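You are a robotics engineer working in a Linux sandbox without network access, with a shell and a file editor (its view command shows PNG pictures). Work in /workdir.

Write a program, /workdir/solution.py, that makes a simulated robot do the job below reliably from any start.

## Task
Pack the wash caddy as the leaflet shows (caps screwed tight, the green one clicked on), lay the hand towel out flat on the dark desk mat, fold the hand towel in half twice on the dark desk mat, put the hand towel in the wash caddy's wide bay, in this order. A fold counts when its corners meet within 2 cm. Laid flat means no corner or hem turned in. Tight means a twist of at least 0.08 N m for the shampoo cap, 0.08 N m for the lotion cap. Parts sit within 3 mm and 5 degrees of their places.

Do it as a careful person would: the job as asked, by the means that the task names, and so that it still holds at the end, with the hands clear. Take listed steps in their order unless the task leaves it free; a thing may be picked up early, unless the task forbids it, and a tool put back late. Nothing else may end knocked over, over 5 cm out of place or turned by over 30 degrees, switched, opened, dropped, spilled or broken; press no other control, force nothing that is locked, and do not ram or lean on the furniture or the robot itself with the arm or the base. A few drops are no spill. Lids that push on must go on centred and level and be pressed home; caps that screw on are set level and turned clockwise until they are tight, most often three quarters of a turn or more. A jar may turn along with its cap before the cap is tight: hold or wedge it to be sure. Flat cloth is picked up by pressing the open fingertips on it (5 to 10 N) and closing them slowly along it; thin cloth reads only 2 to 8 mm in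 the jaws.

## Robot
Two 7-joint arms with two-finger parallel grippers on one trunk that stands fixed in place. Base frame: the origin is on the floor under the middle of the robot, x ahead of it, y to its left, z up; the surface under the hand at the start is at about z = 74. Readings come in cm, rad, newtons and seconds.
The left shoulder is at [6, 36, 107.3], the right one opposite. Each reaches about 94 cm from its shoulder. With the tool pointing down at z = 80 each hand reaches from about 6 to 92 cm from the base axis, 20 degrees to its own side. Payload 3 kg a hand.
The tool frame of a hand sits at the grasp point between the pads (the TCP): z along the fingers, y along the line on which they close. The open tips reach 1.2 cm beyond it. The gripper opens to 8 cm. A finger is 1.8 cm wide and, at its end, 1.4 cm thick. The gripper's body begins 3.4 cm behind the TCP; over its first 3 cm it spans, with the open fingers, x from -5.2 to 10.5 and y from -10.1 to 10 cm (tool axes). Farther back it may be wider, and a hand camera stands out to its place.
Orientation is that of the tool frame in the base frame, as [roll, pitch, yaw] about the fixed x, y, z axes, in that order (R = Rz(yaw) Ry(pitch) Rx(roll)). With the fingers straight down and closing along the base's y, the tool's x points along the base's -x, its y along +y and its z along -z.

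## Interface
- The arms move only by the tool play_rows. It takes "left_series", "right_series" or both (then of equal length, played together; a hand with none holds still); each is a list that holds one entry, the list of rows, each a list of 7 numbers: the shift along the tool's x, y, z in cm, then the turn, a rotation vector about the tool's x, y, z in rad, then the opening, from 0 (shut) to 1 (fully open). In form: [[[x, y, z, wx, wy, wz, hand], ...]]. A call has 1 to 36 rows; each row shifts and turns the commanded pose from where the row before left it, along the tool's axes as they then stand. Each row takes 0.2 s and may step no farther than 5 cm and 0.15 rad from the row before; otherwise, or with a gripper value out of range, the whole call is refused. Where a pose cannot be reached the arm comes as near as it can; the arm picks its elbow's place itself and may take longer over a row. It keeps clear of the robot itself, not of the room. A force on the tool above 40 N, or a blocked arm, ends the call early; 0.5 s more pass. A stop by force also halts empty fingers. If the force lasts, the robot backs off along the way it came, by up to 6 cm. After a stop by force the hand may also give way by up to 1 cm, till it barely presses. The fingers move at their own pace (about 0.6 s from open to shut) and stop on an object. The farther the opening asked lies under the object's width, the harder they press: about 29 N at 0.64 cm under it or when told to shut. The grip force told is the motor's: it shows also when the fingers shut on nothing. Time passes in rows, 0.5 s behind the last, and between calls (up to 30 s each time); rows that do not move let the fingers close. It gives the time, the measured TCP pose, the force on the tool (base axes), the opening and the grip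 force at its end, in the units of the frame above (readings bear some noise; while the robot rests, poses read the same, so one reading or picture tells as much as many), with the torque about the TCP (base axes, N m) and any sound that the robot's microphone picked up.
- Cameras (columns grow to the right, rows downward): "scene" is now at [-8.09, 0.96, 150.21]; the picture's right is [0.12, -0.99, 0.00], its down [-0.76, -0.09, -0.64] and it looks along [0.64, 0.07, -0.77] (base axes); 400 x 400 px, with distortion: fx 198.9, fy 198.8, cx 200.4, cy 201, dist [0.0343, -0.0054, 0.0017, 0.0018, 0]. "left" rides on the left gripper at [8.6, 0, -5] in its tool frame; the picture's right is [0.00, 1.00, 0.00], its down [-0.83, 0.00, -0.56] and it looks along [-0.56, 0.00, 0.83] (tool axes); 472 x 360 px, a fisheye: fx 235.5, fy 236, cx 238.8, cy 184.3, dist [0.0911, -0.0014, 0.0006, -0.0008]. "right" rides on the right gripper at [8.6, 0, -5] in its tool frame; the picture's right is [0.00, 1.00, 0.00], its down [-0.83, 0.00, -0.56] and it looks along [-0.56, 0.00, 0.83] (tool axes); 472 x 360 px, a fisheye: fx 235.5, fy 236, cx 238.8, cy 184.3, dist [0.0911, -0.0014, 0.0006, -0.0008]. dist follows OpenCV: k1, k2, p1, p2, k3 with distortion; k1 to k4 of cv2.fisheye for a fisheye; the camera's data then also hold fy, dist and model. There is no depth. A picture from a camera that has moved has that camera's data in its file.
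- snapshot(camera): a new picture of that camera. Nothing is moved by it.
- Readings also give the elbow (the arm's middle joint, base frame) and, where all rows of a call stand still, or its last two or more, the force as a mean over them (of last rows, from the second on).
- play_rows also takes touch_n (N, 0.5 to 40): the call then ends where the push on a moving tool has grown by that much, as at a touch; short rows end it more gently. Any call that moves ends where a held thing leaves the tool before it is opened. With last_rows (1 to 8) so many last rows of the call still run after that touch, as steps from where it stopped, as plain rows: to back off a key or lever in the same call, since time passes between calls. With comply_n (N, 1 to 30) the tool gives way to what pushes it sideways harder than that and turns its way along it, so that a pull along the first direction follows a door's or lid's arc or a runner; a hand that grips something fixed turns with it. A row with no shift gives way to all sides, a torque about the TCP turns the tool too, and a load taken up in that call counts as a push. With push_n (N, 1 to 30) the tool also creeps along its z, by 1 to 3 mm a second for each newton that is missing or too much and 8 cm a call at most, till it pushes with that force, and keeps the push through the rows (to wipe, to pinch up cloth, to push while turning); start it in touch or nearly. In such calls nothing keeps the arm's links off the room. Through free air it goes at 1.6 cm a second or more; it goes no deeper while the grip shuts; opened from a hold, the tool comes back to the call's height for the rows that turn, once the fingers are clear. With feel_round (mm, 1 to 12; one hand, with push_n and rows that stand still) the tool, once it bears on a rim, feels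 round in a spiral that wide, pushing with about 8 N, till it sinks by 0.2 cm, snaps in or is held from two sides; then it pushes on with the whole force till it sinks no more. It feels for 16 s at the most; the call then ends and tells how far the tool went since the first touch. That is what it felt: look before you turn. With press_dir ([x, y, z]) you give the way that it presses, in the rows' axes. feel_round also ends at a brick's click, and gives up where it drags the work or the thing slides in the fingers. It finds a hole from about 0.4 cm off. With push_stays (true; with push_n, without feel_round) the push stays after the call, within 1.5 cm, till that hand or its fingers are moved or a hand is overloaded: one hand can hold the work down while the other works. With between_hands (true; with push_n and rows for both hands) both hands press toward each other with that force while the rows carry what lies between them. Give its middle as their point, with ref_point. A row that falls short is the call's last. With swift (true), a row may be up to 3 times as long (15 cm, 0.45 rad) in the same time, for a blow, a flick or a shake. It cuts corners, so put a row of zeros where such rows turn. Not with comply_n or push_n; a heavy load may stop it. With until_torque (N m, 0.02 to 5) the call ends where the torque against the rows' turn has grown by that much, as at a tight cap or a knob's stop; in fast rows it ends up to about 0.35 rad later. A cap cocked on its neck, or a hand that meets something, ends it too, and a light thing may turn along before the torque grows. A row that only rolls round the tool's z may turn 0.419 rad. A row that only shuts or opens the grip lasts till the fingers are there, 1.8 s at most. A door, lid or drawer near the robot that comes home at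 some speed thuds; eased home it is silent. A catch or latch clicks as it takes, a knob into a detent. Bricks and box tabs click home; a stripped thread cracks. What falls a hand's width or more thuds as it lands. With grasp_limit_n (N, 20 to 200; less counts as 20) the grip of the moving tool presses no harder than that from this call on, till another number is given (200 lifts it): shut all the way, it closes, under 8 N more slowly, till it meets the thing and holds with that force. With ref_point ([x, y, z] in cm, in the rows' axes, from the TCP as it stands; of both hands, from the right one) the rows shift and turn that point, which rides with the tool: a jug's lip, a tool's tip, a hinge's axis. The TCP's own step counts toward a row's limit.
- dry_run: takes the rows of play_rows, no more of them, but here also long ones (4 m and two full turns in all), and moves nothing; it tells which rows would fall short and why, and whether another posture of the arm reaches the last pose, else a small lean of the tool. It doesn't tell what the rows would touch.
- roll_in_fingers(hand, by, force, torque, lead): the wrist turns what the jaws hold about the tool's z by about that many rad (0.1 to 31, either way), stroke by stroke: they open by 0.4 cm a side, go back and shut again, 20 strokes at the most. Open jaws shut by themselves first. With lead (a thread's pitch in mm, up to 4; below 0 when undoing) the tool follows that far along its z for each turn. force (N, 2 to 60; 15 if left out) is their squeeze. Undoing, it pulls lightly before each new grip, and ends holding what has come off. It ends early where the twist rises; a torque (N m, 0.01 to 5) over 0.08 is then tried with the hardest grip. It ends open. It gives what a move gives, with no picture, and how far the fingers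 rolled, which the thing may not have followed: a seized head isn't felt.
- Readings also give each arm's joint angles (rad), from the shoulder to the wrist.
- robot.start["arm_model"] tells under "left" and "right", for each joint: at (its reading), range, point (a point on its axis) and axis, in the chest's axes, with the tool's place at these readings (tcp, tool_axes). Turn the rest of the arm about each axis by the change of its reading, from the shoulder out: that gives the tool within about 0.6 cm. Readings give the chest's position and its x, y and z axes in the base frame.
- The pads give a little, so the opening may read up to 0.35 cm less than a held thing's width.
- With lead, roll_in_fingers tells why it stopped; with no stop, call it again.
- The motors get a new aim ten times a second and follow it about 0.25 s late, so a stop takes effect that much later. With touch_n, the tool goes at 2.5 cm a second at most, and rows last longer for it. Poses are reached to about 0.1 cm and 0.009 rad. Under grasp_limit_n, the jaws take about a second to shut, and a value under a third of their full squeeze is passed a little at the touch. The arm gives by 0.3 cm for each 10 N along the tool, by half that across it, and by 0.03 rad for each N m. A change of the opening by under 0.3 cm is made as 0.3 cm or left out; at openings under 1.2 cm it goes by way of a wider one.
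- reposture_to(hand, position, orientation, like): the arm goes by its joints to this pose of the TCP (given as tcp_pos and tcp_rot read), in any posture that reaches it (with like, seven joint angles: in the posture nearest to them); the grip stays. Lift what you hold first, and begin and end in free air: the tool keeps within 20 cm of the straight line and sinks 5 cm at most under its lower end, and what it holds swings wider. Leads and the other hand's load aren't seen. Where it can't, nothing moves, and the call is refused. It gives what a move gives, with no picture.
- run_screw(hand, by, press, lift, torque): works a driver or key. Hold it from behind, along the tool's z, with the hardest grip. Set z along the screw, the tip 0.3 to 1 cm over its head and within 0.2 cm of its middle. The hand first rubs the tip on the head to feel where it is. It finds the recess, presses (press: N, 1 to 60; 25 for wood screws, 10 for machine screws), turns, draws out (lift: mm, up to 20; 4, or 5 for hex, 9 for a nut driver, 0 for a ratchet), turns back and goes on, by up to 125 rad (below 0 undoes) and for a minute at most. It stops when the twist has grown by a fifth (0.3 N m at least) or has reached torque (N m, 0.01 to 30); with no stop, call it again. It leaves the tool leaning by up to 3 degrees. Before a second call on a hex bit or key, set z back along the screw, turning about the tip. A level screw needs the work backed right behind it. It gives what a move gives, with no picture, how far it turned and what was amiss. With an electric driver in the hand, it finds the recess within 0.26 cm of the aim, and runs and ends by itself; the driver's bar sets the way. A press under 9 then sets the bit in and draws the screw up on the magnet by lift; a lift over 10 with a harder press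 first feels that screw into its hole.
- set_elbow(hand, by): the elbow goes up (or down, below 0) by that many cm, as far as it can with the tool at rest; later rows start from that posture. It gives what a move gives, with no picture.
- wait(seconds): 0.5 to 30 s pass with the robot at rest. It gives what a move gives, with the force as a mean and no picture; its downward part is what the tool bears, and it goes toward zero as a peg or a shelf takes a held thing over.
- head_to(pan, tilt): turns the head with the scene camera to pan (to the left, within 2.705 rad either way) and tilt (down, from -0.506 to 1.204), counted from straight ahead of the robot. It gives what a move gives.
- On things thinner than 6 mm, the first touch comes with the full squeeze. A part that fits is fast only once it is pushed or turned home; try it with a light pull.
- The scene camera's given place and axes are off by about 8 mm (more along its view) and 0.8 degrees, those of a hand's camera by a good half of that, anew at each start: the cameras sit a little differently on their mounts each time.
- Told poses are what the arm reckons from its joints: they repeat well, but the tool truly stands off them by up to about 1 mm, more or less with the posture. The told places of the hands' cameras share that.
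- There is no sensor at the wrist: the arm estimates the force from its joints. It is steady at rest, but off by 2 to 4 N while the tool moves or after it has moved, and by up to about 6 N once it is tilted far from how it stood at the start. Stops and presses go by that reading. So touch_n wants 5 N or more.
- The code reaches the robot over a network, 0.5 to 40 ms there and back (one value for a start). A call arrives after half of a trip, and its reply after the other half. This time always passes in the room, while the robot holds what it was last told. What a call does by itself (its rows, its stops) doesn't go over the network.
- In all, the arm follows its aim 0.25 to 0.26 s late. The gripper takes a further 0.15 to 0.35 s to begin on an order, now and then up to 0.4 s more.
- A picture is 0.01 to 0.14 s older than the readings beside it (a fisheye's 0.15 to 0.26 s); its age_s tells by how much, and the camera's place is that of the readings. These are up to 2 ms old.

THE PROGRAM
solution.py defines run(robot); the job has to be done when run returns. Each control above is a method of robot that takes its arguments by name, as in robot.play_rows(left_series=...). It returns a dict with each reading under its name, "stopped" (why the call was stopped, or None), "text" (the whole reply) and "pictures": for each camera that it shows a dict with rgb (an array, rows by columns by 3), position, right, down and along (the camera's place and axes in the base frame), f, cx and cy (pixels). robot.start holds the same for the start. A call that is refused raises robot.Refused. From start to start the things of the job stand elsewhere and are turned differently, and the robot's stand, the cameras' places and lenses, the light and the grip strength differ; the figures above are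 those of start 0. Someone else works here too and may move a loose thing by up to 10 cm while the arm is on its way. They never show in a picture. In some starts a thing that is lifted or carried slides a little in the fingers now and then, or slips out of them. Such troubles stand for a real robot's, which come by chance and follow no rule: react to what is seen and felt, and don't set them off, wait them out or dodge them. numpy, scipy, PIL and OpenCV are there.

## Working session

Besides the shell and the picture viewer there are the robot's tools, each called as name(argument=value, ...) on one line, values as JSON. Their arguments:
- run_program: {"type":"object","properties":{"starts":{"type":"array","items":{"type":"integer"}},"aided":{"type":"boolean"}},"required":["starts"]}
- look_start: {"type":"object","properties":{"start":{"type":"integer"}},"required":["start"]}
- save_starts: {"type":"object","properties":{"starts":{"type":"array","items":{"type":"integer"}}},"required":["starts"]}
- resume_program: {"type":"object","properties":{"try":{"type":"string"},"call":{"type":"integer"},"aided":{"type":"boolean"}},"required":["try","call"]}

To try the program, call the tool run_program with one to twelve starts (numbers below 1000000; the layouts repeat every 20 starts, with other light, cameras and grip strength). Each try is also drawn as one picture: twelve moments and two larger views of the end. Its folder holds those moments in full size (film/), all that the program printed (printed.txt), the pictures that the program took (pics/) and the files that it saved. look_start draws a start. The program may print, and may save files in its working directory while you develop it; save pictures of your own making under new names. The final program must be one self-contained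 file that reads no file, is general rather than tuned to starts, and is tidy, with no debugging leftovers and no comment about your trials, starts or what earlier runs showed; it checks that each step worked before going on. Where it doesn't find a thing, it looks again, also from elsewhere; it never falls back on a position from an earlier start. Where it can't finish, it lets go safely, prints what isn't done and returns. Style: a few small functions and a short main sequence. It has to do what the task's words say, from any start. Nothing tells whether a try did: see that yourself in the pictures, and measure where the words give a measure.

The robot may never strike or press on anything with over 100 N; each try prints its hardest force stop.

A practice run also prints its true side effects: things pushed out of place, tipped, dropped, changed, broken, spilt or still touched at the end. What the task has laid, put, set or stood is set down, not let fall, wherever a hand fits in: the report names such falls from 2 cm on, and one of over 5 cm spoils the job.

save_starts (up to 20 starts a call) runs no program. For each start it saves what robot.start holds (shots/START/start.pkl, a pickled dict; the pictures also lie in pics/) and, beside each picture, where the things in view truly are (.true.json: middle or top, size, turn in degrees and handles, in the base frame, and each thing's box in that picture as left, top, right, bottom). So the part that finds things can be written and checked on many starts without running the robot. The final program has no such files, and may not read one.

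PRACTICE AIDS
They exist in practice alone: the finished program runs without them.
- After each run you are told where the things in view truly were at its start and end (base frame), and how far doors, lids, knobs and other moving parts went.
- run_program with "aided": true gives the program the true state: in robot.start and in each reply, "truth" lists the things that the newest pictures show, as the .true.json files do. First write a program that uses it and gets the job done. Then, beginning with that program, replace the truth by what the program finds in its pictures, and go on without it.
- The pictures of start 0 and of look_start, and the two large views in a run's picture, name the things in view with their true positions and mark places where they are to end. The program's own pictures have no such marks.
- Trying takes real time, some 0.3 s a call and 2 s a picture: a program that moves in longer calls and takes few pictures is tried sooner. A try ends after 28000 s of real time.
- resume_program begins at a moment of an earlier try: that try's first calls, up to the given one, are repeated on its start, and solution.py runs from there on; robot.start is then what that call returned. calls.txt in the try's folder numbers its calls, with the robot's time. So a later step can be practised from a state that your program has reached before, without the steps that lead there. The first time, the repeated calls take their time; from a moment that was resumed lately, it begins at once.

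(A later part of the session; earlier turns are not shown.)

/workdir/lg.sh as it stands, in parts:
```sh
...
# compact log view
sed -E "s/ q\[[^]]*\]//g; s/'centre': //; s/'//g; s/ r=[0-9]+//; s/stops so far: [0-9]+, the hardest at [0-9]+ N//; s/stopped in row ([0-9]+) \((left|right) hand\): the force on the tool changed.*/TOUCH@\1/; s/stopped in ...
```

View /workdir/v/a.png

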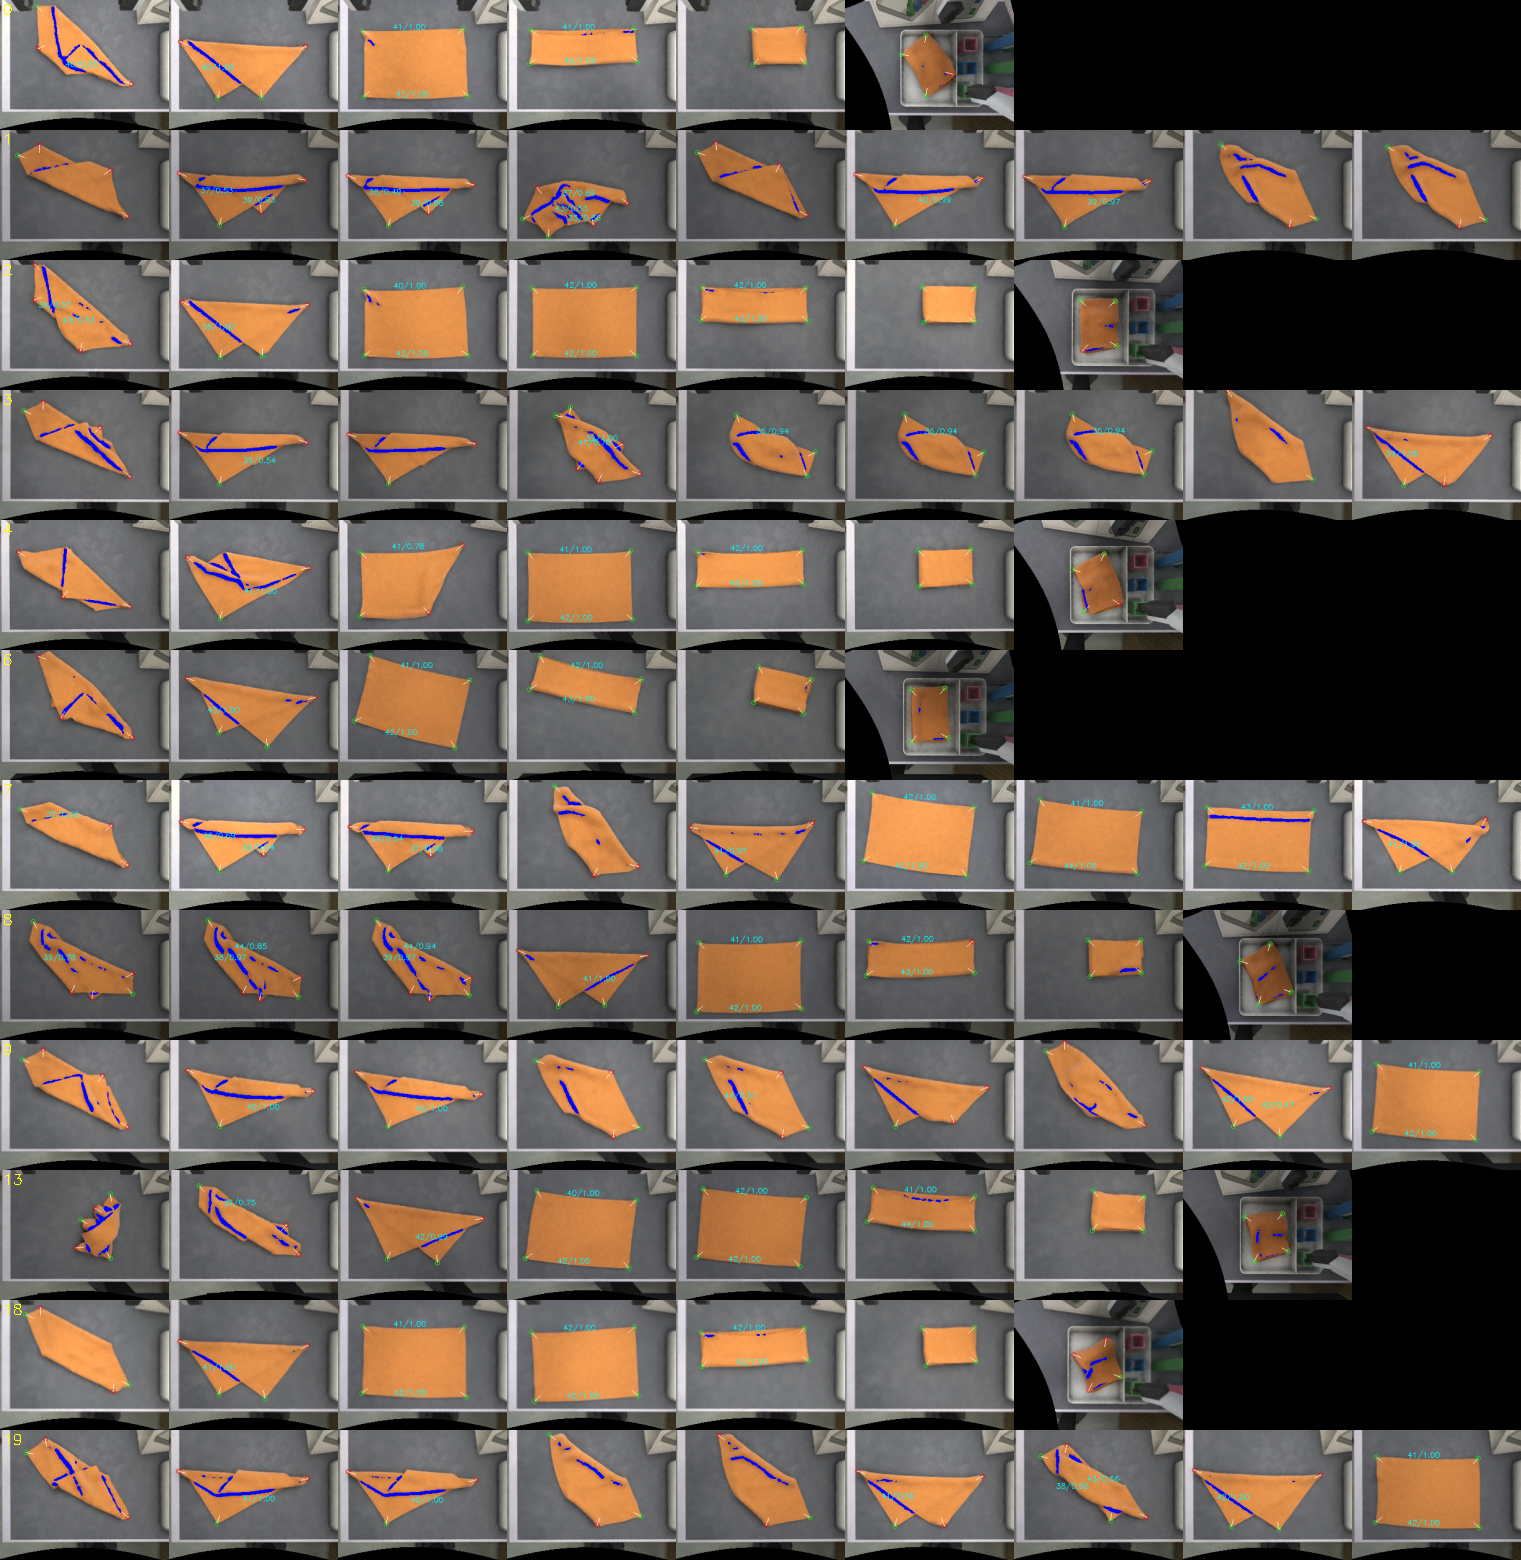

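```bash
cd /workdir; for r in 018 022; do for s in 1 3; do echo $r $s; awk '/MOVE/{n++} n==1' runs/${r}_start$s/log.txt | grep "^  #" | head -8 | sed -E "s/ r=[0-9]+//; s/ F\[[^]]*\]//g; s/, /,/g; s/'press_dir'://; s/stopped.*/STOP/" | cut -c1-170; done; done; echo; awk '/MOVE/{n++} n==3' runs/022_start1/log.txt | grep "^  #" | head -9 | sed -E "s/ r=[0-9]+//; s/, /,/g; s/'press_dir'://; s/stopped in//" | cut -c1-220; grep -h "PINCH" runs/022_start{1,3,7,9,19}/log.txt | tr '\n' ' '; echo; grep -h "PINCH" runs/018_start{0,13,9,19}/log.txt | tr '\n' ' '
```

```text
018 1
  #14 t=27.2   l:p[72.54,11.91,80.37] g3.99 q[0.1,0.9,0.3,1.5,-0.3,0.8,-2.5]
  #15 t=30.2  {'touch_n': 5} l:p[72.68,11.9,75.61] g3.99 q[0.1,1.0,0.3,1.5,-0.4,0.8,-2.5] STOP
  #16 t=31.4  {'push_n': 7, [0.0,0.0,1.0]} l:p[72.67,11.91,75.54] g3.99 q[0.1,1.0,0.3,1.5,-0.4,0.8,-2.5]
  #17 t=34.7  {'push_n': 7, [0.0,0.0,1.0]} l:p[72.7,11.89,75.52] g0.46 q[0.1,1.0,0.3,1.5,-0.4,0.8,-2.5]
  #18 t=35.8   l:p[72.63,11.88,76.57] g0.46 q[0.1,0.9,0.3,1.5,-0.3,0.8,-2.5]
  #19 t=43.6   l:p[74.58,44.11,127.02] g0.42 q[0.0,0.4,-0.2,1.0,0.1,1.6,0.8]
  #20 t=48.1   l:p[50.93,6.37,76.06] g0.42 q[0.6,0.6,-0.0,2.2,0.0,0.4,1.6]
  #21 t=49.8   l:p[50.92,6.34,76.07] g4.03 q[0.6,0.6,-0.0,2.2,0.0,0.4,1.6]
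018 3
  #14 t=26.5   l:p[67.55,6.89,80.4] g4.0 q[0.2,0.8,0.3,1.7,-0.3,0.7,-2.5]
  #15 t=29.5  {'touch_n': 5} l:p[67.36,6.98,75.63] g4.0 q[0.2,0.9,0.3,1.6,-0.3,0.7,-2.4] STOP
  #16 t=30.6  {'push_n': 7, [0.0,0.0,1.0]} l:p[67.36,6.97,75.57] g4.0 q[0.2,0.9,0.3,1.6,-0.3,0.7,-2.4]
  #17 t=33.9  {'push_n': 7, [0.0,0.0,1.0]} l:p[67.42,6.95,75.58] g0.43 q[0.2,0.9,0.3,1.6,-0.3,0.7,-2.4]
  #18 t=35.0   l:p[67.39,6.97,76.69] g0.42 q[0.2,0.9,0.3,1.6,-0.3,0.7,-2.4]
  #19 t=42.7   l:p[69.63,38.77,127.25] g0.39 q[0.1,0.3,-0.2,1.1,0.1,1.7,0.9]
  #20 t=47.3   l:p[45.62,1.41,76.1] g0.4 q[0.7,0.5,0.0,2.3,-0.0,0.3,1.8]
  #21 t=48.8   l:p[45.62,1.41,76.1] g4.0 q[0.7,0.5,0.0,2.3,-0.0,0.3,1.8]
022 1
  #14 t=26.7   l:p[72.66,11.99,80.43] g3.99 q[0.1,0.9,0.3,1.5,-0.3,0.8,-2.2]
  #15 t=29.8  {'touch_n': 5} l:p[72.64,11.96,75.63] g3.99 q[0.1,1.0,0.3,1.5,-0.3,0.8,-2.2] STOP
  #16 t=30.9  {'push_n': 7, [0.0,-0.0,1.0]} l:p[72.66,11.95,75.54] g4.03 q[0.1,1.0,0.3,1.5,-0.3,0.8,-2.2]
  #17 t=34.3  {'push_n': 7, [0.0,-0.0,1.0]} l:p[72.68,11.99,75.52] g0.42 q[0.1,1.0,0.3,1.5,-0.3,0.7,-2.2]
  #18 t=35.4   l:p[72.57,11.98,76.63] g0.42 q[0.1,0.9,0.3,1.5,-0.3,0.8,-2.2]
  #19 t=43.3   l:p[74.78,43.77,127.08] g0.38 q[0.1,0.4,-0.3,1.0,0.1,1.6,1.1]
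  #20 t=47.8   l:p[50.83,6.47,75.87] g0.38 q[0.6,0.6,-0.0,2.2,0.1,0.4,1.8]
  #21 t=49.4   l:p[50.84,6.48,75.93] g3.99 q[0.6,0.6,-0.0,2.2,0.1,0.4,1.8]
022 3
  #14 t=26.1   l:p[67.43,6.75,80.54] g4.0 q[0.2,0.8,0.3,1.7,-0.3,0.7,-2.2]
  #15 t=29.1  {'touch_n': 5} l:p[67.26,6.91,75.69] g4.0 q[0.2,0.9,0.2,1.6,-0.3,0.7,-2.1] STOP
  #16 t=30.2  {'push_n': 7, [0.0,0.0,1.0]} l:p[67.28,6.87,75.6] g4.0 q[0.2,0.9,0.2,1.6,-0.3,0.7,-2.1]
  #17 t=35.3  {'push_n': 7, [0.0,0.0,1.0]} l:p[67.31,6.91,75.59] g0.46 q[0.2,0.9,0.2,1.6,-0.3,0.7,-2.1]
  #18 t=36.4   l:p[67.23,6.94,76.59] g0.43 q[0.2,0.9,0.2,1.6,-0.3,0.7,-2.1]
  #19 t=44.1   l:p[69.95,39.12,126.87] g0.43 q[0.1,0.3,-0.2,1.1,0.1,1.7,1.2]
  #20 t=48.7   l:p[45.76,1.5,76.12] g0.45 q[0.7,0.5,-0.0,2.3,0.0,0.3,1.8]
  #21 t=50.2   l:p[45.74,1.47,76.13] g4.05 q[0.7,0.5,-0.0,2.3,0.0,0.3,1.8]

  #43 t=112.6   l:p[48.99,35.78,80.33] F[1.0,0.0,1.0] g3.99 q[-0.0,0.3,0.1,2.7,0.6,-0.0,-0.7]
  #44 t=115.5  {'touch_n': 5} l:p[49.01,35.79,75.77] F[-0.2,-0.8,1.9] g3.99 q[-0.2,0.5,0.3,2.6,0.6,-0.2,-0.7]  row 10 (left hand): the force on the tool changed by as much as was asked; the commanded pose now lies on the
  #45 t=116.7  {'push_n': 7, [0.2,-0.0,0.98]} l:p[49.06,35.8,75.68] F[-1.2,-1.0,6.1] g3.99 q[-0.2,0.5,0.3,2.6,0.6,-0.2,-0.7]
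  #46 t=120.2  {'push_n': 7, [0.2,-0.0,0.98]} l:p[49.08,35.79,75.7] F[1.0,-1.2,7.5] g0.0 q[-0.2,0.5,0.3,2.6,0.6,-0.2,-0.7]
  #47 t=121.2   l:p[48.98,35.79,76.93] F[-0.2,-0.8,0.5] g0.0 q[-0.2,0.4,0.3,2.7,0.6,-0.1,-0.7]  row 3 (left hand): the held thing left the tool; the commanded pose is now the measured one
  #48 t=122.9   l:p[48.99,35.77,76.93] F[-0.4,-0.7,0.4] g4.98 q[-0.2,0.4,0.3,2.7,0.6,-0.1,-0.7]
  #49 t=124.0   l:p[49.01,35.78,82.02] F[-0.8,-0.3,0.1] g4.98 q[0.0,0.2,0.1,2.7,0.5,0.0,-0.7]
  #50 t=126.8   l:p[65.7,25.01,105.86] F[-1.4,-1.4,0.9] g7.94 q[0.3,0.5,-0.2,1.4,0.1,1.6,0.1]
  #51 snap left
PINCH [0.42] PINCH [0.42, 0.49] PINCH [0.38] PINCH [0.42] PINCH [0.34, 0.49] PINCH [0.38] PINCH [0.43] PINCH [0.39, 0.42] PINCH [0.32] PINCH [0.43] PINCH [0.38] PINCH [0.29, 0.29] PINCH [0.0] PINCH [0.43] PINCH [0.65, 0.65] PINCH [0.0] PINCH [0.31] PINCH [0.4, 0.34] PINCH [0.43, 0.47] PINCH [0.28, 0.5] PINCH [0.5, 0.4] PINCH [0.74, 0.4] PINCH [0.43, 0.37] PINCH [0.44] PINCH [0.44, 0.39] PINCH [0.0] PINCH [0.41] PINCH [0.41, 0.39] PINCH [0.41] PINCH [0.46, 0.39] PINCH [0.41, 0.32] PINCH [0.44, 0.44] PINCH [0.59] PINCH [0.4, 0.44] PINCH [0.35] PINCH [0.44, 0.42] PINCH [0.62] PINCH [0.42, 0.42] PINCH [0.44, 0.29] PINCH [0.55, 0.4] PINCH [0.77] PINCH [1.67] 
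PINCH [0.41] PINCH [0.49, 0.42] PINCH [0.54] PINCH [0.49, 0.41] PINCH [0.48] PINCH [0.44, 0.48] PINCH [0.41] PINCH [0.41, 0.46] PINCH [0.45] PINCH [0.47] PINCH [0.3] PINCH [0.7, 0.42] PINCH [0.45] PINCH [0.42, 0.4] PINCH [0.28] PINCH [0.35, 0.5] PINCH [0.44] PINCH [0.51, 0.39] PINCH [0.44] PINCH [0.48, 0.41] PINCH [0.44, 0.44] PINCH [0.44, 0.28] PINCH [0.69] PINCH [1.31] PINCH [0.44] PINCH [0.44, 0.37] PINCH [0.29, 0.42] PINCH [0.42, 0.24] PINCH [0.73] PINCH [1.19] 
```

```bash
cd /workdir; python3 ph.py 022 3; grep -h "^G3\|^H3\|^REL3" runs/022*/log.txt | cut -d']' -f1 | paste - - -
```

```text
0 [1.79] pre(-6.9,9.6,-3.0)(-6.7,10.2,-2.3)(-4.6,11.1,-1.9)(-7.1,9.8,-1.6) G3(-7.4,9.0,-3.1)(-7.3,9.6,-2.4)(-5.2,10.5,-1.9)(-7.6,9.1,-1.6) H3(-6.5,1.7,-12.5)(-6.5,2.8,-12.1)(-5.4,2.7,-11.8)(-8.4,3.5,-8.7) REL3(-4.2,10.5,-1.5)(-4.1,10.7,-0.5)(-3.2,10.8,-0.7)(-5.5,9.0,-1.7) ->(-4.4,10.3,-0.3)(-3.9,10.4,0.7)(-3.3,10.7,0.3)(-5.6,8.9,-0.6)
2 [1.79] pre(7.0,-10.0,-3.2)(6.5,-9.7,-2.7)(6.0,-9.6,-2.1)(6.6,-9.9,-1.1) G3(7.4,-9.7,-3.2)(6.9,-9.4,-2.7)(6.4,-9.2,-2.2)(7.1,-9.4,-1.1) H3(6.8,-1.6,-12.7)(6.3,-2.0,-12.0)(6.7,-2.5,-10.1)(7.4,-3.8,-9.3) REL3(8.4,-7.5,-2.6)(7.6,-9.3,-2.2)(7.0,-8.8,-1.6)(7.8,-8.7,-0.4) ->(8.6,-7.5,-2.5)(7.7,-9.5,-2.2)(7.1,-9.0,-1.7)(7.9,-8.9,-0.4)
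4 [1.63] pre(-6.5,10.2,-3.5)(-6.0,11.0,-2.9)(-6.4,10.7,-2.3)(-6.3,10.5,-1.3) G3(-6.3,11.2,-3.5)(-5.7,11.9,-2.9)(-6.0,11.6,-2.3)(-5.9,11.1,-1.3) H3(-6.5,0.6,-14.4)(-5.7,2.0,-14.2)(-5.9,3.0,-12.6)(-6.1,4.3,-10.8) REL3(-2.4,11.4,-2.8)(-1.6,12.6,-2.6)(-2.9,12.7,-1.7)(-4.0,11.8,-0.8) ->(-3.7,11.8,-2.8)(-2.9,13.1,-2.6)(-4.3,12.7,-1.8)(-4.8,11.7,-1.2)
6 [1.83] pre(6.9,-9.4,-3.1)(6.7,-10.1,-2.5)(6.1,-10.7,-1.5)(6.7,-9.6,-0.6) G3(7.3,-9.4,-3.1)(7.1,-10.1,-2.5)(6.6,-10.6,-1.5)(7.1,-9.6,-0.7) H3(5.8,-1.3,-12.9)(5.9,-2.7,-12.3)(6.1,-3.6,-11.6)(7.8,-4.8,-8.5) REL3(6.2,-9.1,-2.5)(7.2,-10.0,-1.8)(6.3,-10.8,-1.0)(7.9,-9.0,-0.2) ->(6.2,-9.6,-2.5)(7.2,-10.5,-1.8)(6.3,-11.1,-0.9)(8.0,-9.2,-0.5)
8 [1.76] pre(-6.8,10.1,-3.4)(-6.1,11.0,-3.1)(-6.1,10.8,-2.5)(-4.9,10.0,-1.5) G3(-6.8,9.9,-3.5)(-6.1,10.8,-3.1)(-6.1,10.6,-2.5)(-5.0,9.9,-1.6) H3(-6.2,1.6,-13.0)(-4.9,2.7,-13.0)(-6.0,3.2,-11.9)(-5.5,4.6,-9.9) REL3(-3.3,9.8,-2.8)(-1.3,10.9,-2.8)(-3.2,11.6,-2.5)(-3.5,10.6,-0.5) ->(-4.6,10.5,-2.8)(-3.4,12.2,-2.6)(-4.1,11.9,-2.8)(-4.6,11.2,-0.5)
13 [1.65] pre(6.5,-9.9,-3.2)(5.4,-9.1,-2.8)(5.6,-9.4,-2.3)(6.2,-9.6,-1.8) G3(6.9,-9.9,-3.3)(5.9,-9.0,-2.9)(6.0,-9.2,-2.3)(6.7,-9.5,-1.8) H3(9.0,-1.2,-12.0)(8.7,-2.0,-10.2)(8.5,-2.6,-9.2)(9.1,-3.6,-8.0) REL3(9.9,-5.9,-3.1)(8.8,-8.3,-3.5)(8.6,-7.9,-2.5)(9.2,-7.5,-1.9) ->(9.9,-6.2,-3.1)(8.5,-8.6,-3.6)(8.3,-8.2,-2.6)(9.0,-7.8,-1.9)
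18 [1.84] pre(-7.1,9.8,-3.2)(-6.5,9.8,-2.7)(-6.2,9.6,-2.2)(-6.7,9.7,-1.0) G3(-7.1,9.8,-3.2)(-6.5,9.9,-2.7)(-6.2,9.6,-2.2)(-6.8,9.6,-1.0) H3(-6.7,-0.9,-12.9)(-6.9,0.5,-11.9)(-6.5,1.4,-10.5)(-7.2,3.2,-9.4) REL3(-5.8,10.0,-2.5)(-5.4,10.5,-1.8)(-5.0,9.8,-1.6)(-5.8,9.8,-0.6) ->(-5.6,10.3,-1.8)(-5.1,11.0,-0.9)(-4.8,10.2,-0.9)(-5.8,10.1,0.4)
19 [1.67] pre(-6.7,10.3,-3.3)(-6.4,10.2,-2.4)(-6.6,9.0,-1.9)(-6.7,9.4,-1.1) G3(-6.7,10.4,-3.3)(-6.4,10.2,-2.5)(-6.6,9.1,-1.9)(-6.7,9.5,-1.1) H3(-5.3,0.5,-14.7)(-5.3,2.6,-12.5)(-6.3,2.7,-10.2)(-6.8,4.0,-9.5) REL3(-4.1,10.8,-3.0)(-4.8,10.8,-2.2)(-5.3,9.4,-1.7)(-5.9,9.6,-1.2)
G3 [[61.28, 30.86, 77.99, -3.12, 0.0, -0.0	H3 [[43.22, -1.84, 98.03, -4.19, 0.0, -0.0	REL3 [[55.37, -1.97, 77.61, -4.06, -0.01, -0.0
G3 [[52.8, 19.93, 77.81, -0.05, 0.19, -0.02	H3 [[33.21, -11.87, 97.95, -1.57, -0.0, 0.01	REL3 [[45.37, -11.89, 78.54, -1.58, -0.01, 0.0
G3 [[61.3, 14.95, 77.78, -3.11, 0.0, -0.0	H3 [[43.28, -16.96, 98.04, -4.35, -0.0, 0.0	REL3 [[55.46, -16.97, 78.19, -4.22, -0.01, 0.0
G3 [[66.16, 10.99, 77.57, -3.13, -0.0, 0.0	H3 [[48.25, -21.92, 97.95, -4.34, 0.0, 0.0	REL3 [[60.44, -21.91, 77.92, -4.21, -0.05, 0.04
G3 [[61.76, 25.17, 77.65, -0.01, -0.0, 0.0	H3 [[43.35, -6.95, 97.91, -1.56, 0.0, 0.0	REL3 [[55.34, -6.93, 77.62, -1.57, -0.0, 0.01
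G3 [[55.48, 22.03, 77.83, -3.1, -0.01, 0.01	H3 [[38.27, -11.88, 97.89, -4.37, -0.01, 0.0	REL3 [[50.31, -11.93, 77.7, -4.22, 0.0, -0.0
G3 [[53.46, 9.67, 77.56, -0.23, -0.0, 0.0	H3 [[33.37, -21.92, 98.08, -1.56, -0.0, 0.0	REL3 [[45.34, -22.01, 77.42, -1.58, -0.01, 0.0
G3 [[60.58, 21.52, 77.82, -3.11, 0.0, -0.0	H3 [[43.29, -11.88, 97.89, -4.31, -0.0, -0.0	REL3 [[55.38, -12.05, 77.65, -4.17, -0.01, 0.0
```

```bash
cd /workdir && ls && wc -l dev/*.py && cat dev/base.py
```

```text
__pycache__
build.py
dev
ev.sh
lg.sh
mont.py
ph.py
pics
pm.py
runs
shots
solution.py
st.py
start0
tm.py
v
var.sh
  272 dev/base.py
   60 dev/dbg.py
   24 dev/e1.py
   52 dev/e2.py
  115 dev/e3.py
   14 dev/e4.py
    9 dev/e5.py
   19 dev/e6.py
   17 dev/e7.py
   14 dev/e8.py
   24 dev/e9.py
   33 dev/ex.py
   85 dev/fit0.py
  175 dev/kitdo.py
  137 dev/kitsee.py
    6 dev/mk.py
   14 dev/mont.py
   97 dev/motion.py
   10 dev/mt.py
    6 dev/off.py
   11 dev/offt.py
  369 dev/toweldo.py
  109 dev/towelsee.py
   35 dev/x1.py
 1707 total
"""Packs the wash caddy, then spreads the hand towel, folds it twice and lays it in the wide bay.

Lengths are in cm, in the base frame. A pose is [x, y, z, yaw, lean x, lean y]: the fingers point
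down, the hand camera looks along yaw, and the wrist leans that many rad along x and y.
"""
from collections import namedtuple
from contextlib import suppress
from functools import partial
from itertools import combinations, product

import cv2
import numpy as np
from scipy.ndimage import gaussian_filter, map_coordinates, minimum_filter1d, uniform_filter
from scipy.spatial.transform import Rotation

TABLE = 74.0
TIP = 1.2  # the fingertips reach this far beyond the TCP
FINGERS_DOWN = np.diag([-1.0, 1.0, -1.0])


class Trouble(Exception):
    """A step did not go as planned."""


# ---------------------------------------------------------------- geometry

def turn(vector):
    return Rotation.from_rotvec(vector).as_matrix()


def norm(v):
    return np.linalg.norm(v, axis=-1)


def unit(v):
    return v / (np.linalg.norm(v, axis=-1, keepdims=True) + 1e-9)


def heading(v):
    return np.arctan2(v[1], v[0])


def toward(angle):
    return np.array([np.cos(angle), np.sin(angle)])


def left_of(v):
    return np.stack([-v[..., 1], v[..., 0]], axis=-1)


def wrap(angle, period=2 * np.pi):
    return (angle + period / 2) % period - period / 2


def level(xy, z):
    return np.concatenate([xy, np.full(np.shape(xy)[:-1] + (1,), z)], axis=-1)


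def pose(xy, z, yaw=0.0, lean=(0.0, 0.0)):
    return np.array([xy[0], xy[1], z, yaw, lean[0], lean[1]], float)


def shifted(p, xy=(0.0, 0.0), z=0.0):
    return p + pose(xy, z)


def tool_axes(p):
    return turn([-p[5], p[4], 0]) @ turn([0, 0, p[3]]) @ FINGERS_DOWN


# ---------------------------------------------------------------- motion

class Hand:
    def __init__(self, rig, name):
        self.rig, self.name = rig, name
        self.opening = min(self.gap, 8.0)
        self.mount = np.zeros(8)  # its camera's errors: shift and turn on the mount, and the arm's sag
        model = rig.robot.start["arm_model"][name]
        self.shoulder = np.add(rig.state["chest position"], model["point"][0])
        self.yaw_range = np.sort(np.multiply(model["range"][6], -np.dot(model["axis"][6], model["tool_axes"][2])))

    @property
    def gap(self):
        return self.rig.state[f"{self.name}_finger_gap"]

    @property
    def holds(self):
        return self.opening == 0 and self.gap > 0.1

    @property
    def pose(self):
        position = self.rig.state[f"{self.name}_tcp_pos"]
        axes = Rotation.from_euler("xyz", self.rig.state[f"{self.name}_tcp_rot"]).as_matrix()
        lean = -unit(axes[:2, 2]) * np.arccos(np.clip(-axes[2, 2], -1, 1))
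        yaw = heading(-(turn([lean[1], -lean[0], 0]) @ axes)[:, 0])
        middle = np.mean(self.yaws(position))
        return pose(position, position[2], middle + wrap(yaw - middle), lean)

    def yaws(self, xy):
        """The least and the greatest yaw that the wrist allows over xy."""
        return heading(xy[:2] - self.shoulder[:2]) + self.yaw_range + [0.25, -0.25]

    def reaches(self, p):
        along = tool_axes(p)[:, 2]
        flange = p[:3] - 21.0 * along - self.shoulder
        wrist = np.hypot(flange @ along, norm(np.cross(flange, along)) - 8.8)
        low, high = self.yaws(p)
        return 22.3 < wrist < 70.3 and low <= p[3] <= high

    def eased(self, p):
        """Pose p, turned and leant just enough to be within reach."""
        p = pose(p, p[2], np.clip(p[3], *self.yaws(p)), p[4:])
        outward = unit(p[:2] - self.shoulder[:2])
        tries = (p + pose((0, 0), 0, 0, by * outward) for by in sorted(np.linspace(-0.6, 0.6, 25), key=abs))
        return next((q for q in tries if self.reaches(q)), p)

    def go(self, *poses, **options):
        self.rig.go({self: poses or [self.pose]}, **options)

    def touch(self, p, force=6):
        """Goes to pose p until it touches something; gives the height it came to."""
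        self.go(p, step=0.5, touch_n=force)
        return self.pose[2]

    def press(self, force, rows, **options):
        """Pushes straight down; gives the height it came to."""
        self.go(rest=rows, push_n=force, press_dir=(-tool_axes(self.pose)[2]).tolist(), **options)
        return self.pose[2]

    def grip(self, opening):
        self.go(opening=opening, rest=2)

    def unwind(self):
        """Brings the elbow back over the shoulder if the upper arm has twisted; for use in free air."""
        for radius, height in ((57, 36), (60, 32), (55, 28)):
            if abs(self.rig.state[f"{self.name}_joint angles"][2]) < 0.9:
                return
            way = unit(self.pose[:2] - self.shoulder[:2])
            with suppress(Trouble):
                self.rig.call("reposture_to", hand=self.name, position=[*(self.shoulder[:2] + radius * way).tolist(), TABLE + height],
                              orientation=[np.pi, 0.0, np.pi], like=[float(heading(way)), 0.3, 0.0, 1.8, 0.0, 1.1, 0.0])

    def look(self, *poses, **options):
        self.go(*poses, rest=2, **options)
        return View(self.rig.picture(self.name), self.mount)


class Rig:
    def __init__(self, robot):
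        self.robot, self.state = robot, robot.start
        self.left, self.right = Hand(self, "left"), Hand(self, "right")

    def call(self, control, **arguments):
        try:
            self.state = getattr(self.robot, control)(**arguments)
        except self.robot.Refused as refusal:
            raise Trouble(f"{control} was refused: {refusal}") from None
        return self.state

    def picture(self, camera):
        return self.robot.snapshot(camera=camera)["pictures"][camera]

    def go(self, ways, opening=None, step=4.0, rest=0, **options):
        """Takes the hands through their poses together. opening is one width, or one for each pose."""
        marks = np.array([[hand.pose, *way] for hand, way in ways.items()])
        legs = np.diff(marks, axis=1)
        counts = np.maximum(norm(legs[..., :3]) / step, norm(legs[..., 3:]) / 0.13).max(axis=0)
        counts = np.ceil(np.maximum(counts, 1)).astype(int)
        series = {}
        for hand, mark in zip(ways, marks):
            path = [mark[0], *np.vstack([np.linspace(a, b, n + 1)[1:] for a, b, n in zip(mark, mark[1:], counts)])]
            widths = list(np.repeat(np.broadcast_to(hand.opening if opening is None else opening, len(counts)), counts))
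            hand.opening = widths[-1]
            path, widths = path + path[-1:] * rest, widths + widths[-1:] * rest
            series[f"{hand.name}_series"] = [row(a, b, width) for a, b, width in zip(path, path[1:], widths)]
        for first in range(0, counts.sum() + rest, 36):
            reply = self.call("play_rows", **{name: [rows[first:first + 36]] for name, rows in series.items()}, **options)
            if reply["stopped"] and ("touch_n" in options or "feel_round" in options):
                return
            if reply["stopped"] or "out of reach" in reply["text"]:
                raise Trouble(reply["stopped"] or "a pose was out of reach")


def row(a, b, opening):
    axes = tool_axes(a)
    twist = Rotation.from_matrix(axes.T @ tool_axes(b)).as_rotvec()
    return [*(axes.T @ (b[:3] - a[:3])).tolist(), *twist.tolist(), float(opening) / 8]


# ---------------------------------------------------------------- pictures

HUES = {"pink": 342, "green": 125, "blue": 210, "orange": 27}
MOUNT_SLACK = np.repeat([0.5, 0.008, 0.004], [3, 3, 2])
CONTRASTS = {"pink": (1, -1, 0), "green": (-0.5, 1, -0.5), "blue": (-0.5, -0.5, 1), "orange": (1, 0, -1), "dark": (-0.3, -0.3, -0.3)}


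class View:
    """A picture, freed of its colour cast, with the camera that took it."""

    def __init__(self, picture, mount=np.zeros(8)):
        self.camera, self.mount = picture, mount
        self.axes = Rotation.from_matrix(np.transpose([picture[k] for k in ("right", "down", "along")])).as_matrix()
        rgb = picture["rgb"].astype(np.float32) + 1
        tint = (rgb / rgb.mean(axis=2, keepdims=True)).reshape(-1, 3)
        greyish = np.ptp(tint, axis=1) < max(0.4, np.percentile(np.ptp(tint, axis=1), 20))
        self.rgb = rgb / np.median(tint[greyish], axis=0)
        self.hsv = cv2.cvtColor(cv2.GaussianBlur(self.rgb, (0, 0), 0.8), cv2.COLOR_RGB2HSV)

    def rays(self, points, mount=None):
        mount = self.mount if mount is None else mount
        return ((points - self.camera["position"]) @ (turn([*mount[6:], 0]) @ self.axes) - mount[:3]) @ turn(mount[3:6])

    def project(self, points, mount=None):
        rays, camera = self.rays(points, mount), self.camera
        angle = np.arctan2(norm(rays[..., :2]), rays[..., 2])[..., None]
        if camera["model"] == "fisheye":
            spread, terms = angle, camera["dist"]
        else:
            spread, terms = np.tan(np.minimum(angle, 1.1)), camera["dist"][:2]
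        spread = spread * np.polyval([*terms[::-1], 1], spread ** 2)
        return unit(rays[..., :2]) * spread * [camera["f"], camera["fy"]] + [camera["cx"], camera["cy"]]

    def mask(self, colour):
        hue, saturation, value = np.moveaxis(self.hsv, 2, 0)
        return ((np.abs(wrap(hue - HUES[colour], 360)) < 24) & (saturation > 0.27) & (saturation * value > 12)).astype(np.float32)

    def contrast(self, colour):
        return cv2.GaussianBlur(self.rgb @ np.float32(CONTRASTS[colour]), (0, 0), 0.7)

    def at(self, image, points):
        """The image's values where the points show; NaN outside the picture."""
        return sample(image, self.project(points))


def sample(image, pixels):
    return map_coordinates(image, [pixels[..., 1], pixels[..., 0]], order=1, cval=np.nan)


def grid(centre, reach, spacing):
    """A square of table points: the first index runs along x, the second along y."""
    ticks = np.arange(-reach, reach, spacing)
    return np.stack(np.meshgrid(centre[0] + ticks, centre[1] + ticks, indexing="ij"), axis=-1)


def peak(scores, places):
    index = np.unravel_index(np.argmax(scores), scores.shape)
    return scores[index], places[index]


def colour_edges(view, colour, starts, normals, width):
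    """Where the colour ends, searched from these pixels along their normals."""
    steps = np.arange(-width - 1, width + 1.1, 0.25)
    profiles = sample(view.contrast(colour), starts[:, None] + steps[:, None] * normals[:, None])
    falls = np.nan_to_num(profiles[:, :-8] - profiles[:, 8:])
    best = falls.argmax(axis=1)[:, None]
    weights = np.maximum(falls - 0.7 * falls.max(axis=1, keepdims=True), 0) * (np.abs(np.arange(falls.shape[1]) - best) <= 5)
    offsets = weights @ steps[4:-4] / (weights.sum(axis=1) + 1e-9)
    found = (falls.max(axis=1) > 7) & (np.abs(steps[4:-4][best[:, 0]]) < width)
    return starts + offsets[:, None] * normals, found


def robust_fit(misfit, values, expected, slack, scale):
    """Least squares that discounts misfits beyond scale and holds the values to expected +- slack."""
    free = np.flatnonzero(slack)
    nudges = np.diag(slack)[free]
    errors = misfit(values)
    slopes = np.transpose([(misfit(values + 1e-3 * nudge) - errors) / 1e-3 for nudge in nudges])
    steps = np.zeros(len(free))
    for _ in range(12):
        weighted = slopes.T / (1 + ((errors + slopes @ steps) / scale) ** 2)
        steps = -np.linalg.solve(weighted @ slopes + np.eye(len(free)), weighted @ errors + (values - expected)[free] / slack[free])
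    return values + steps @ nudges
```

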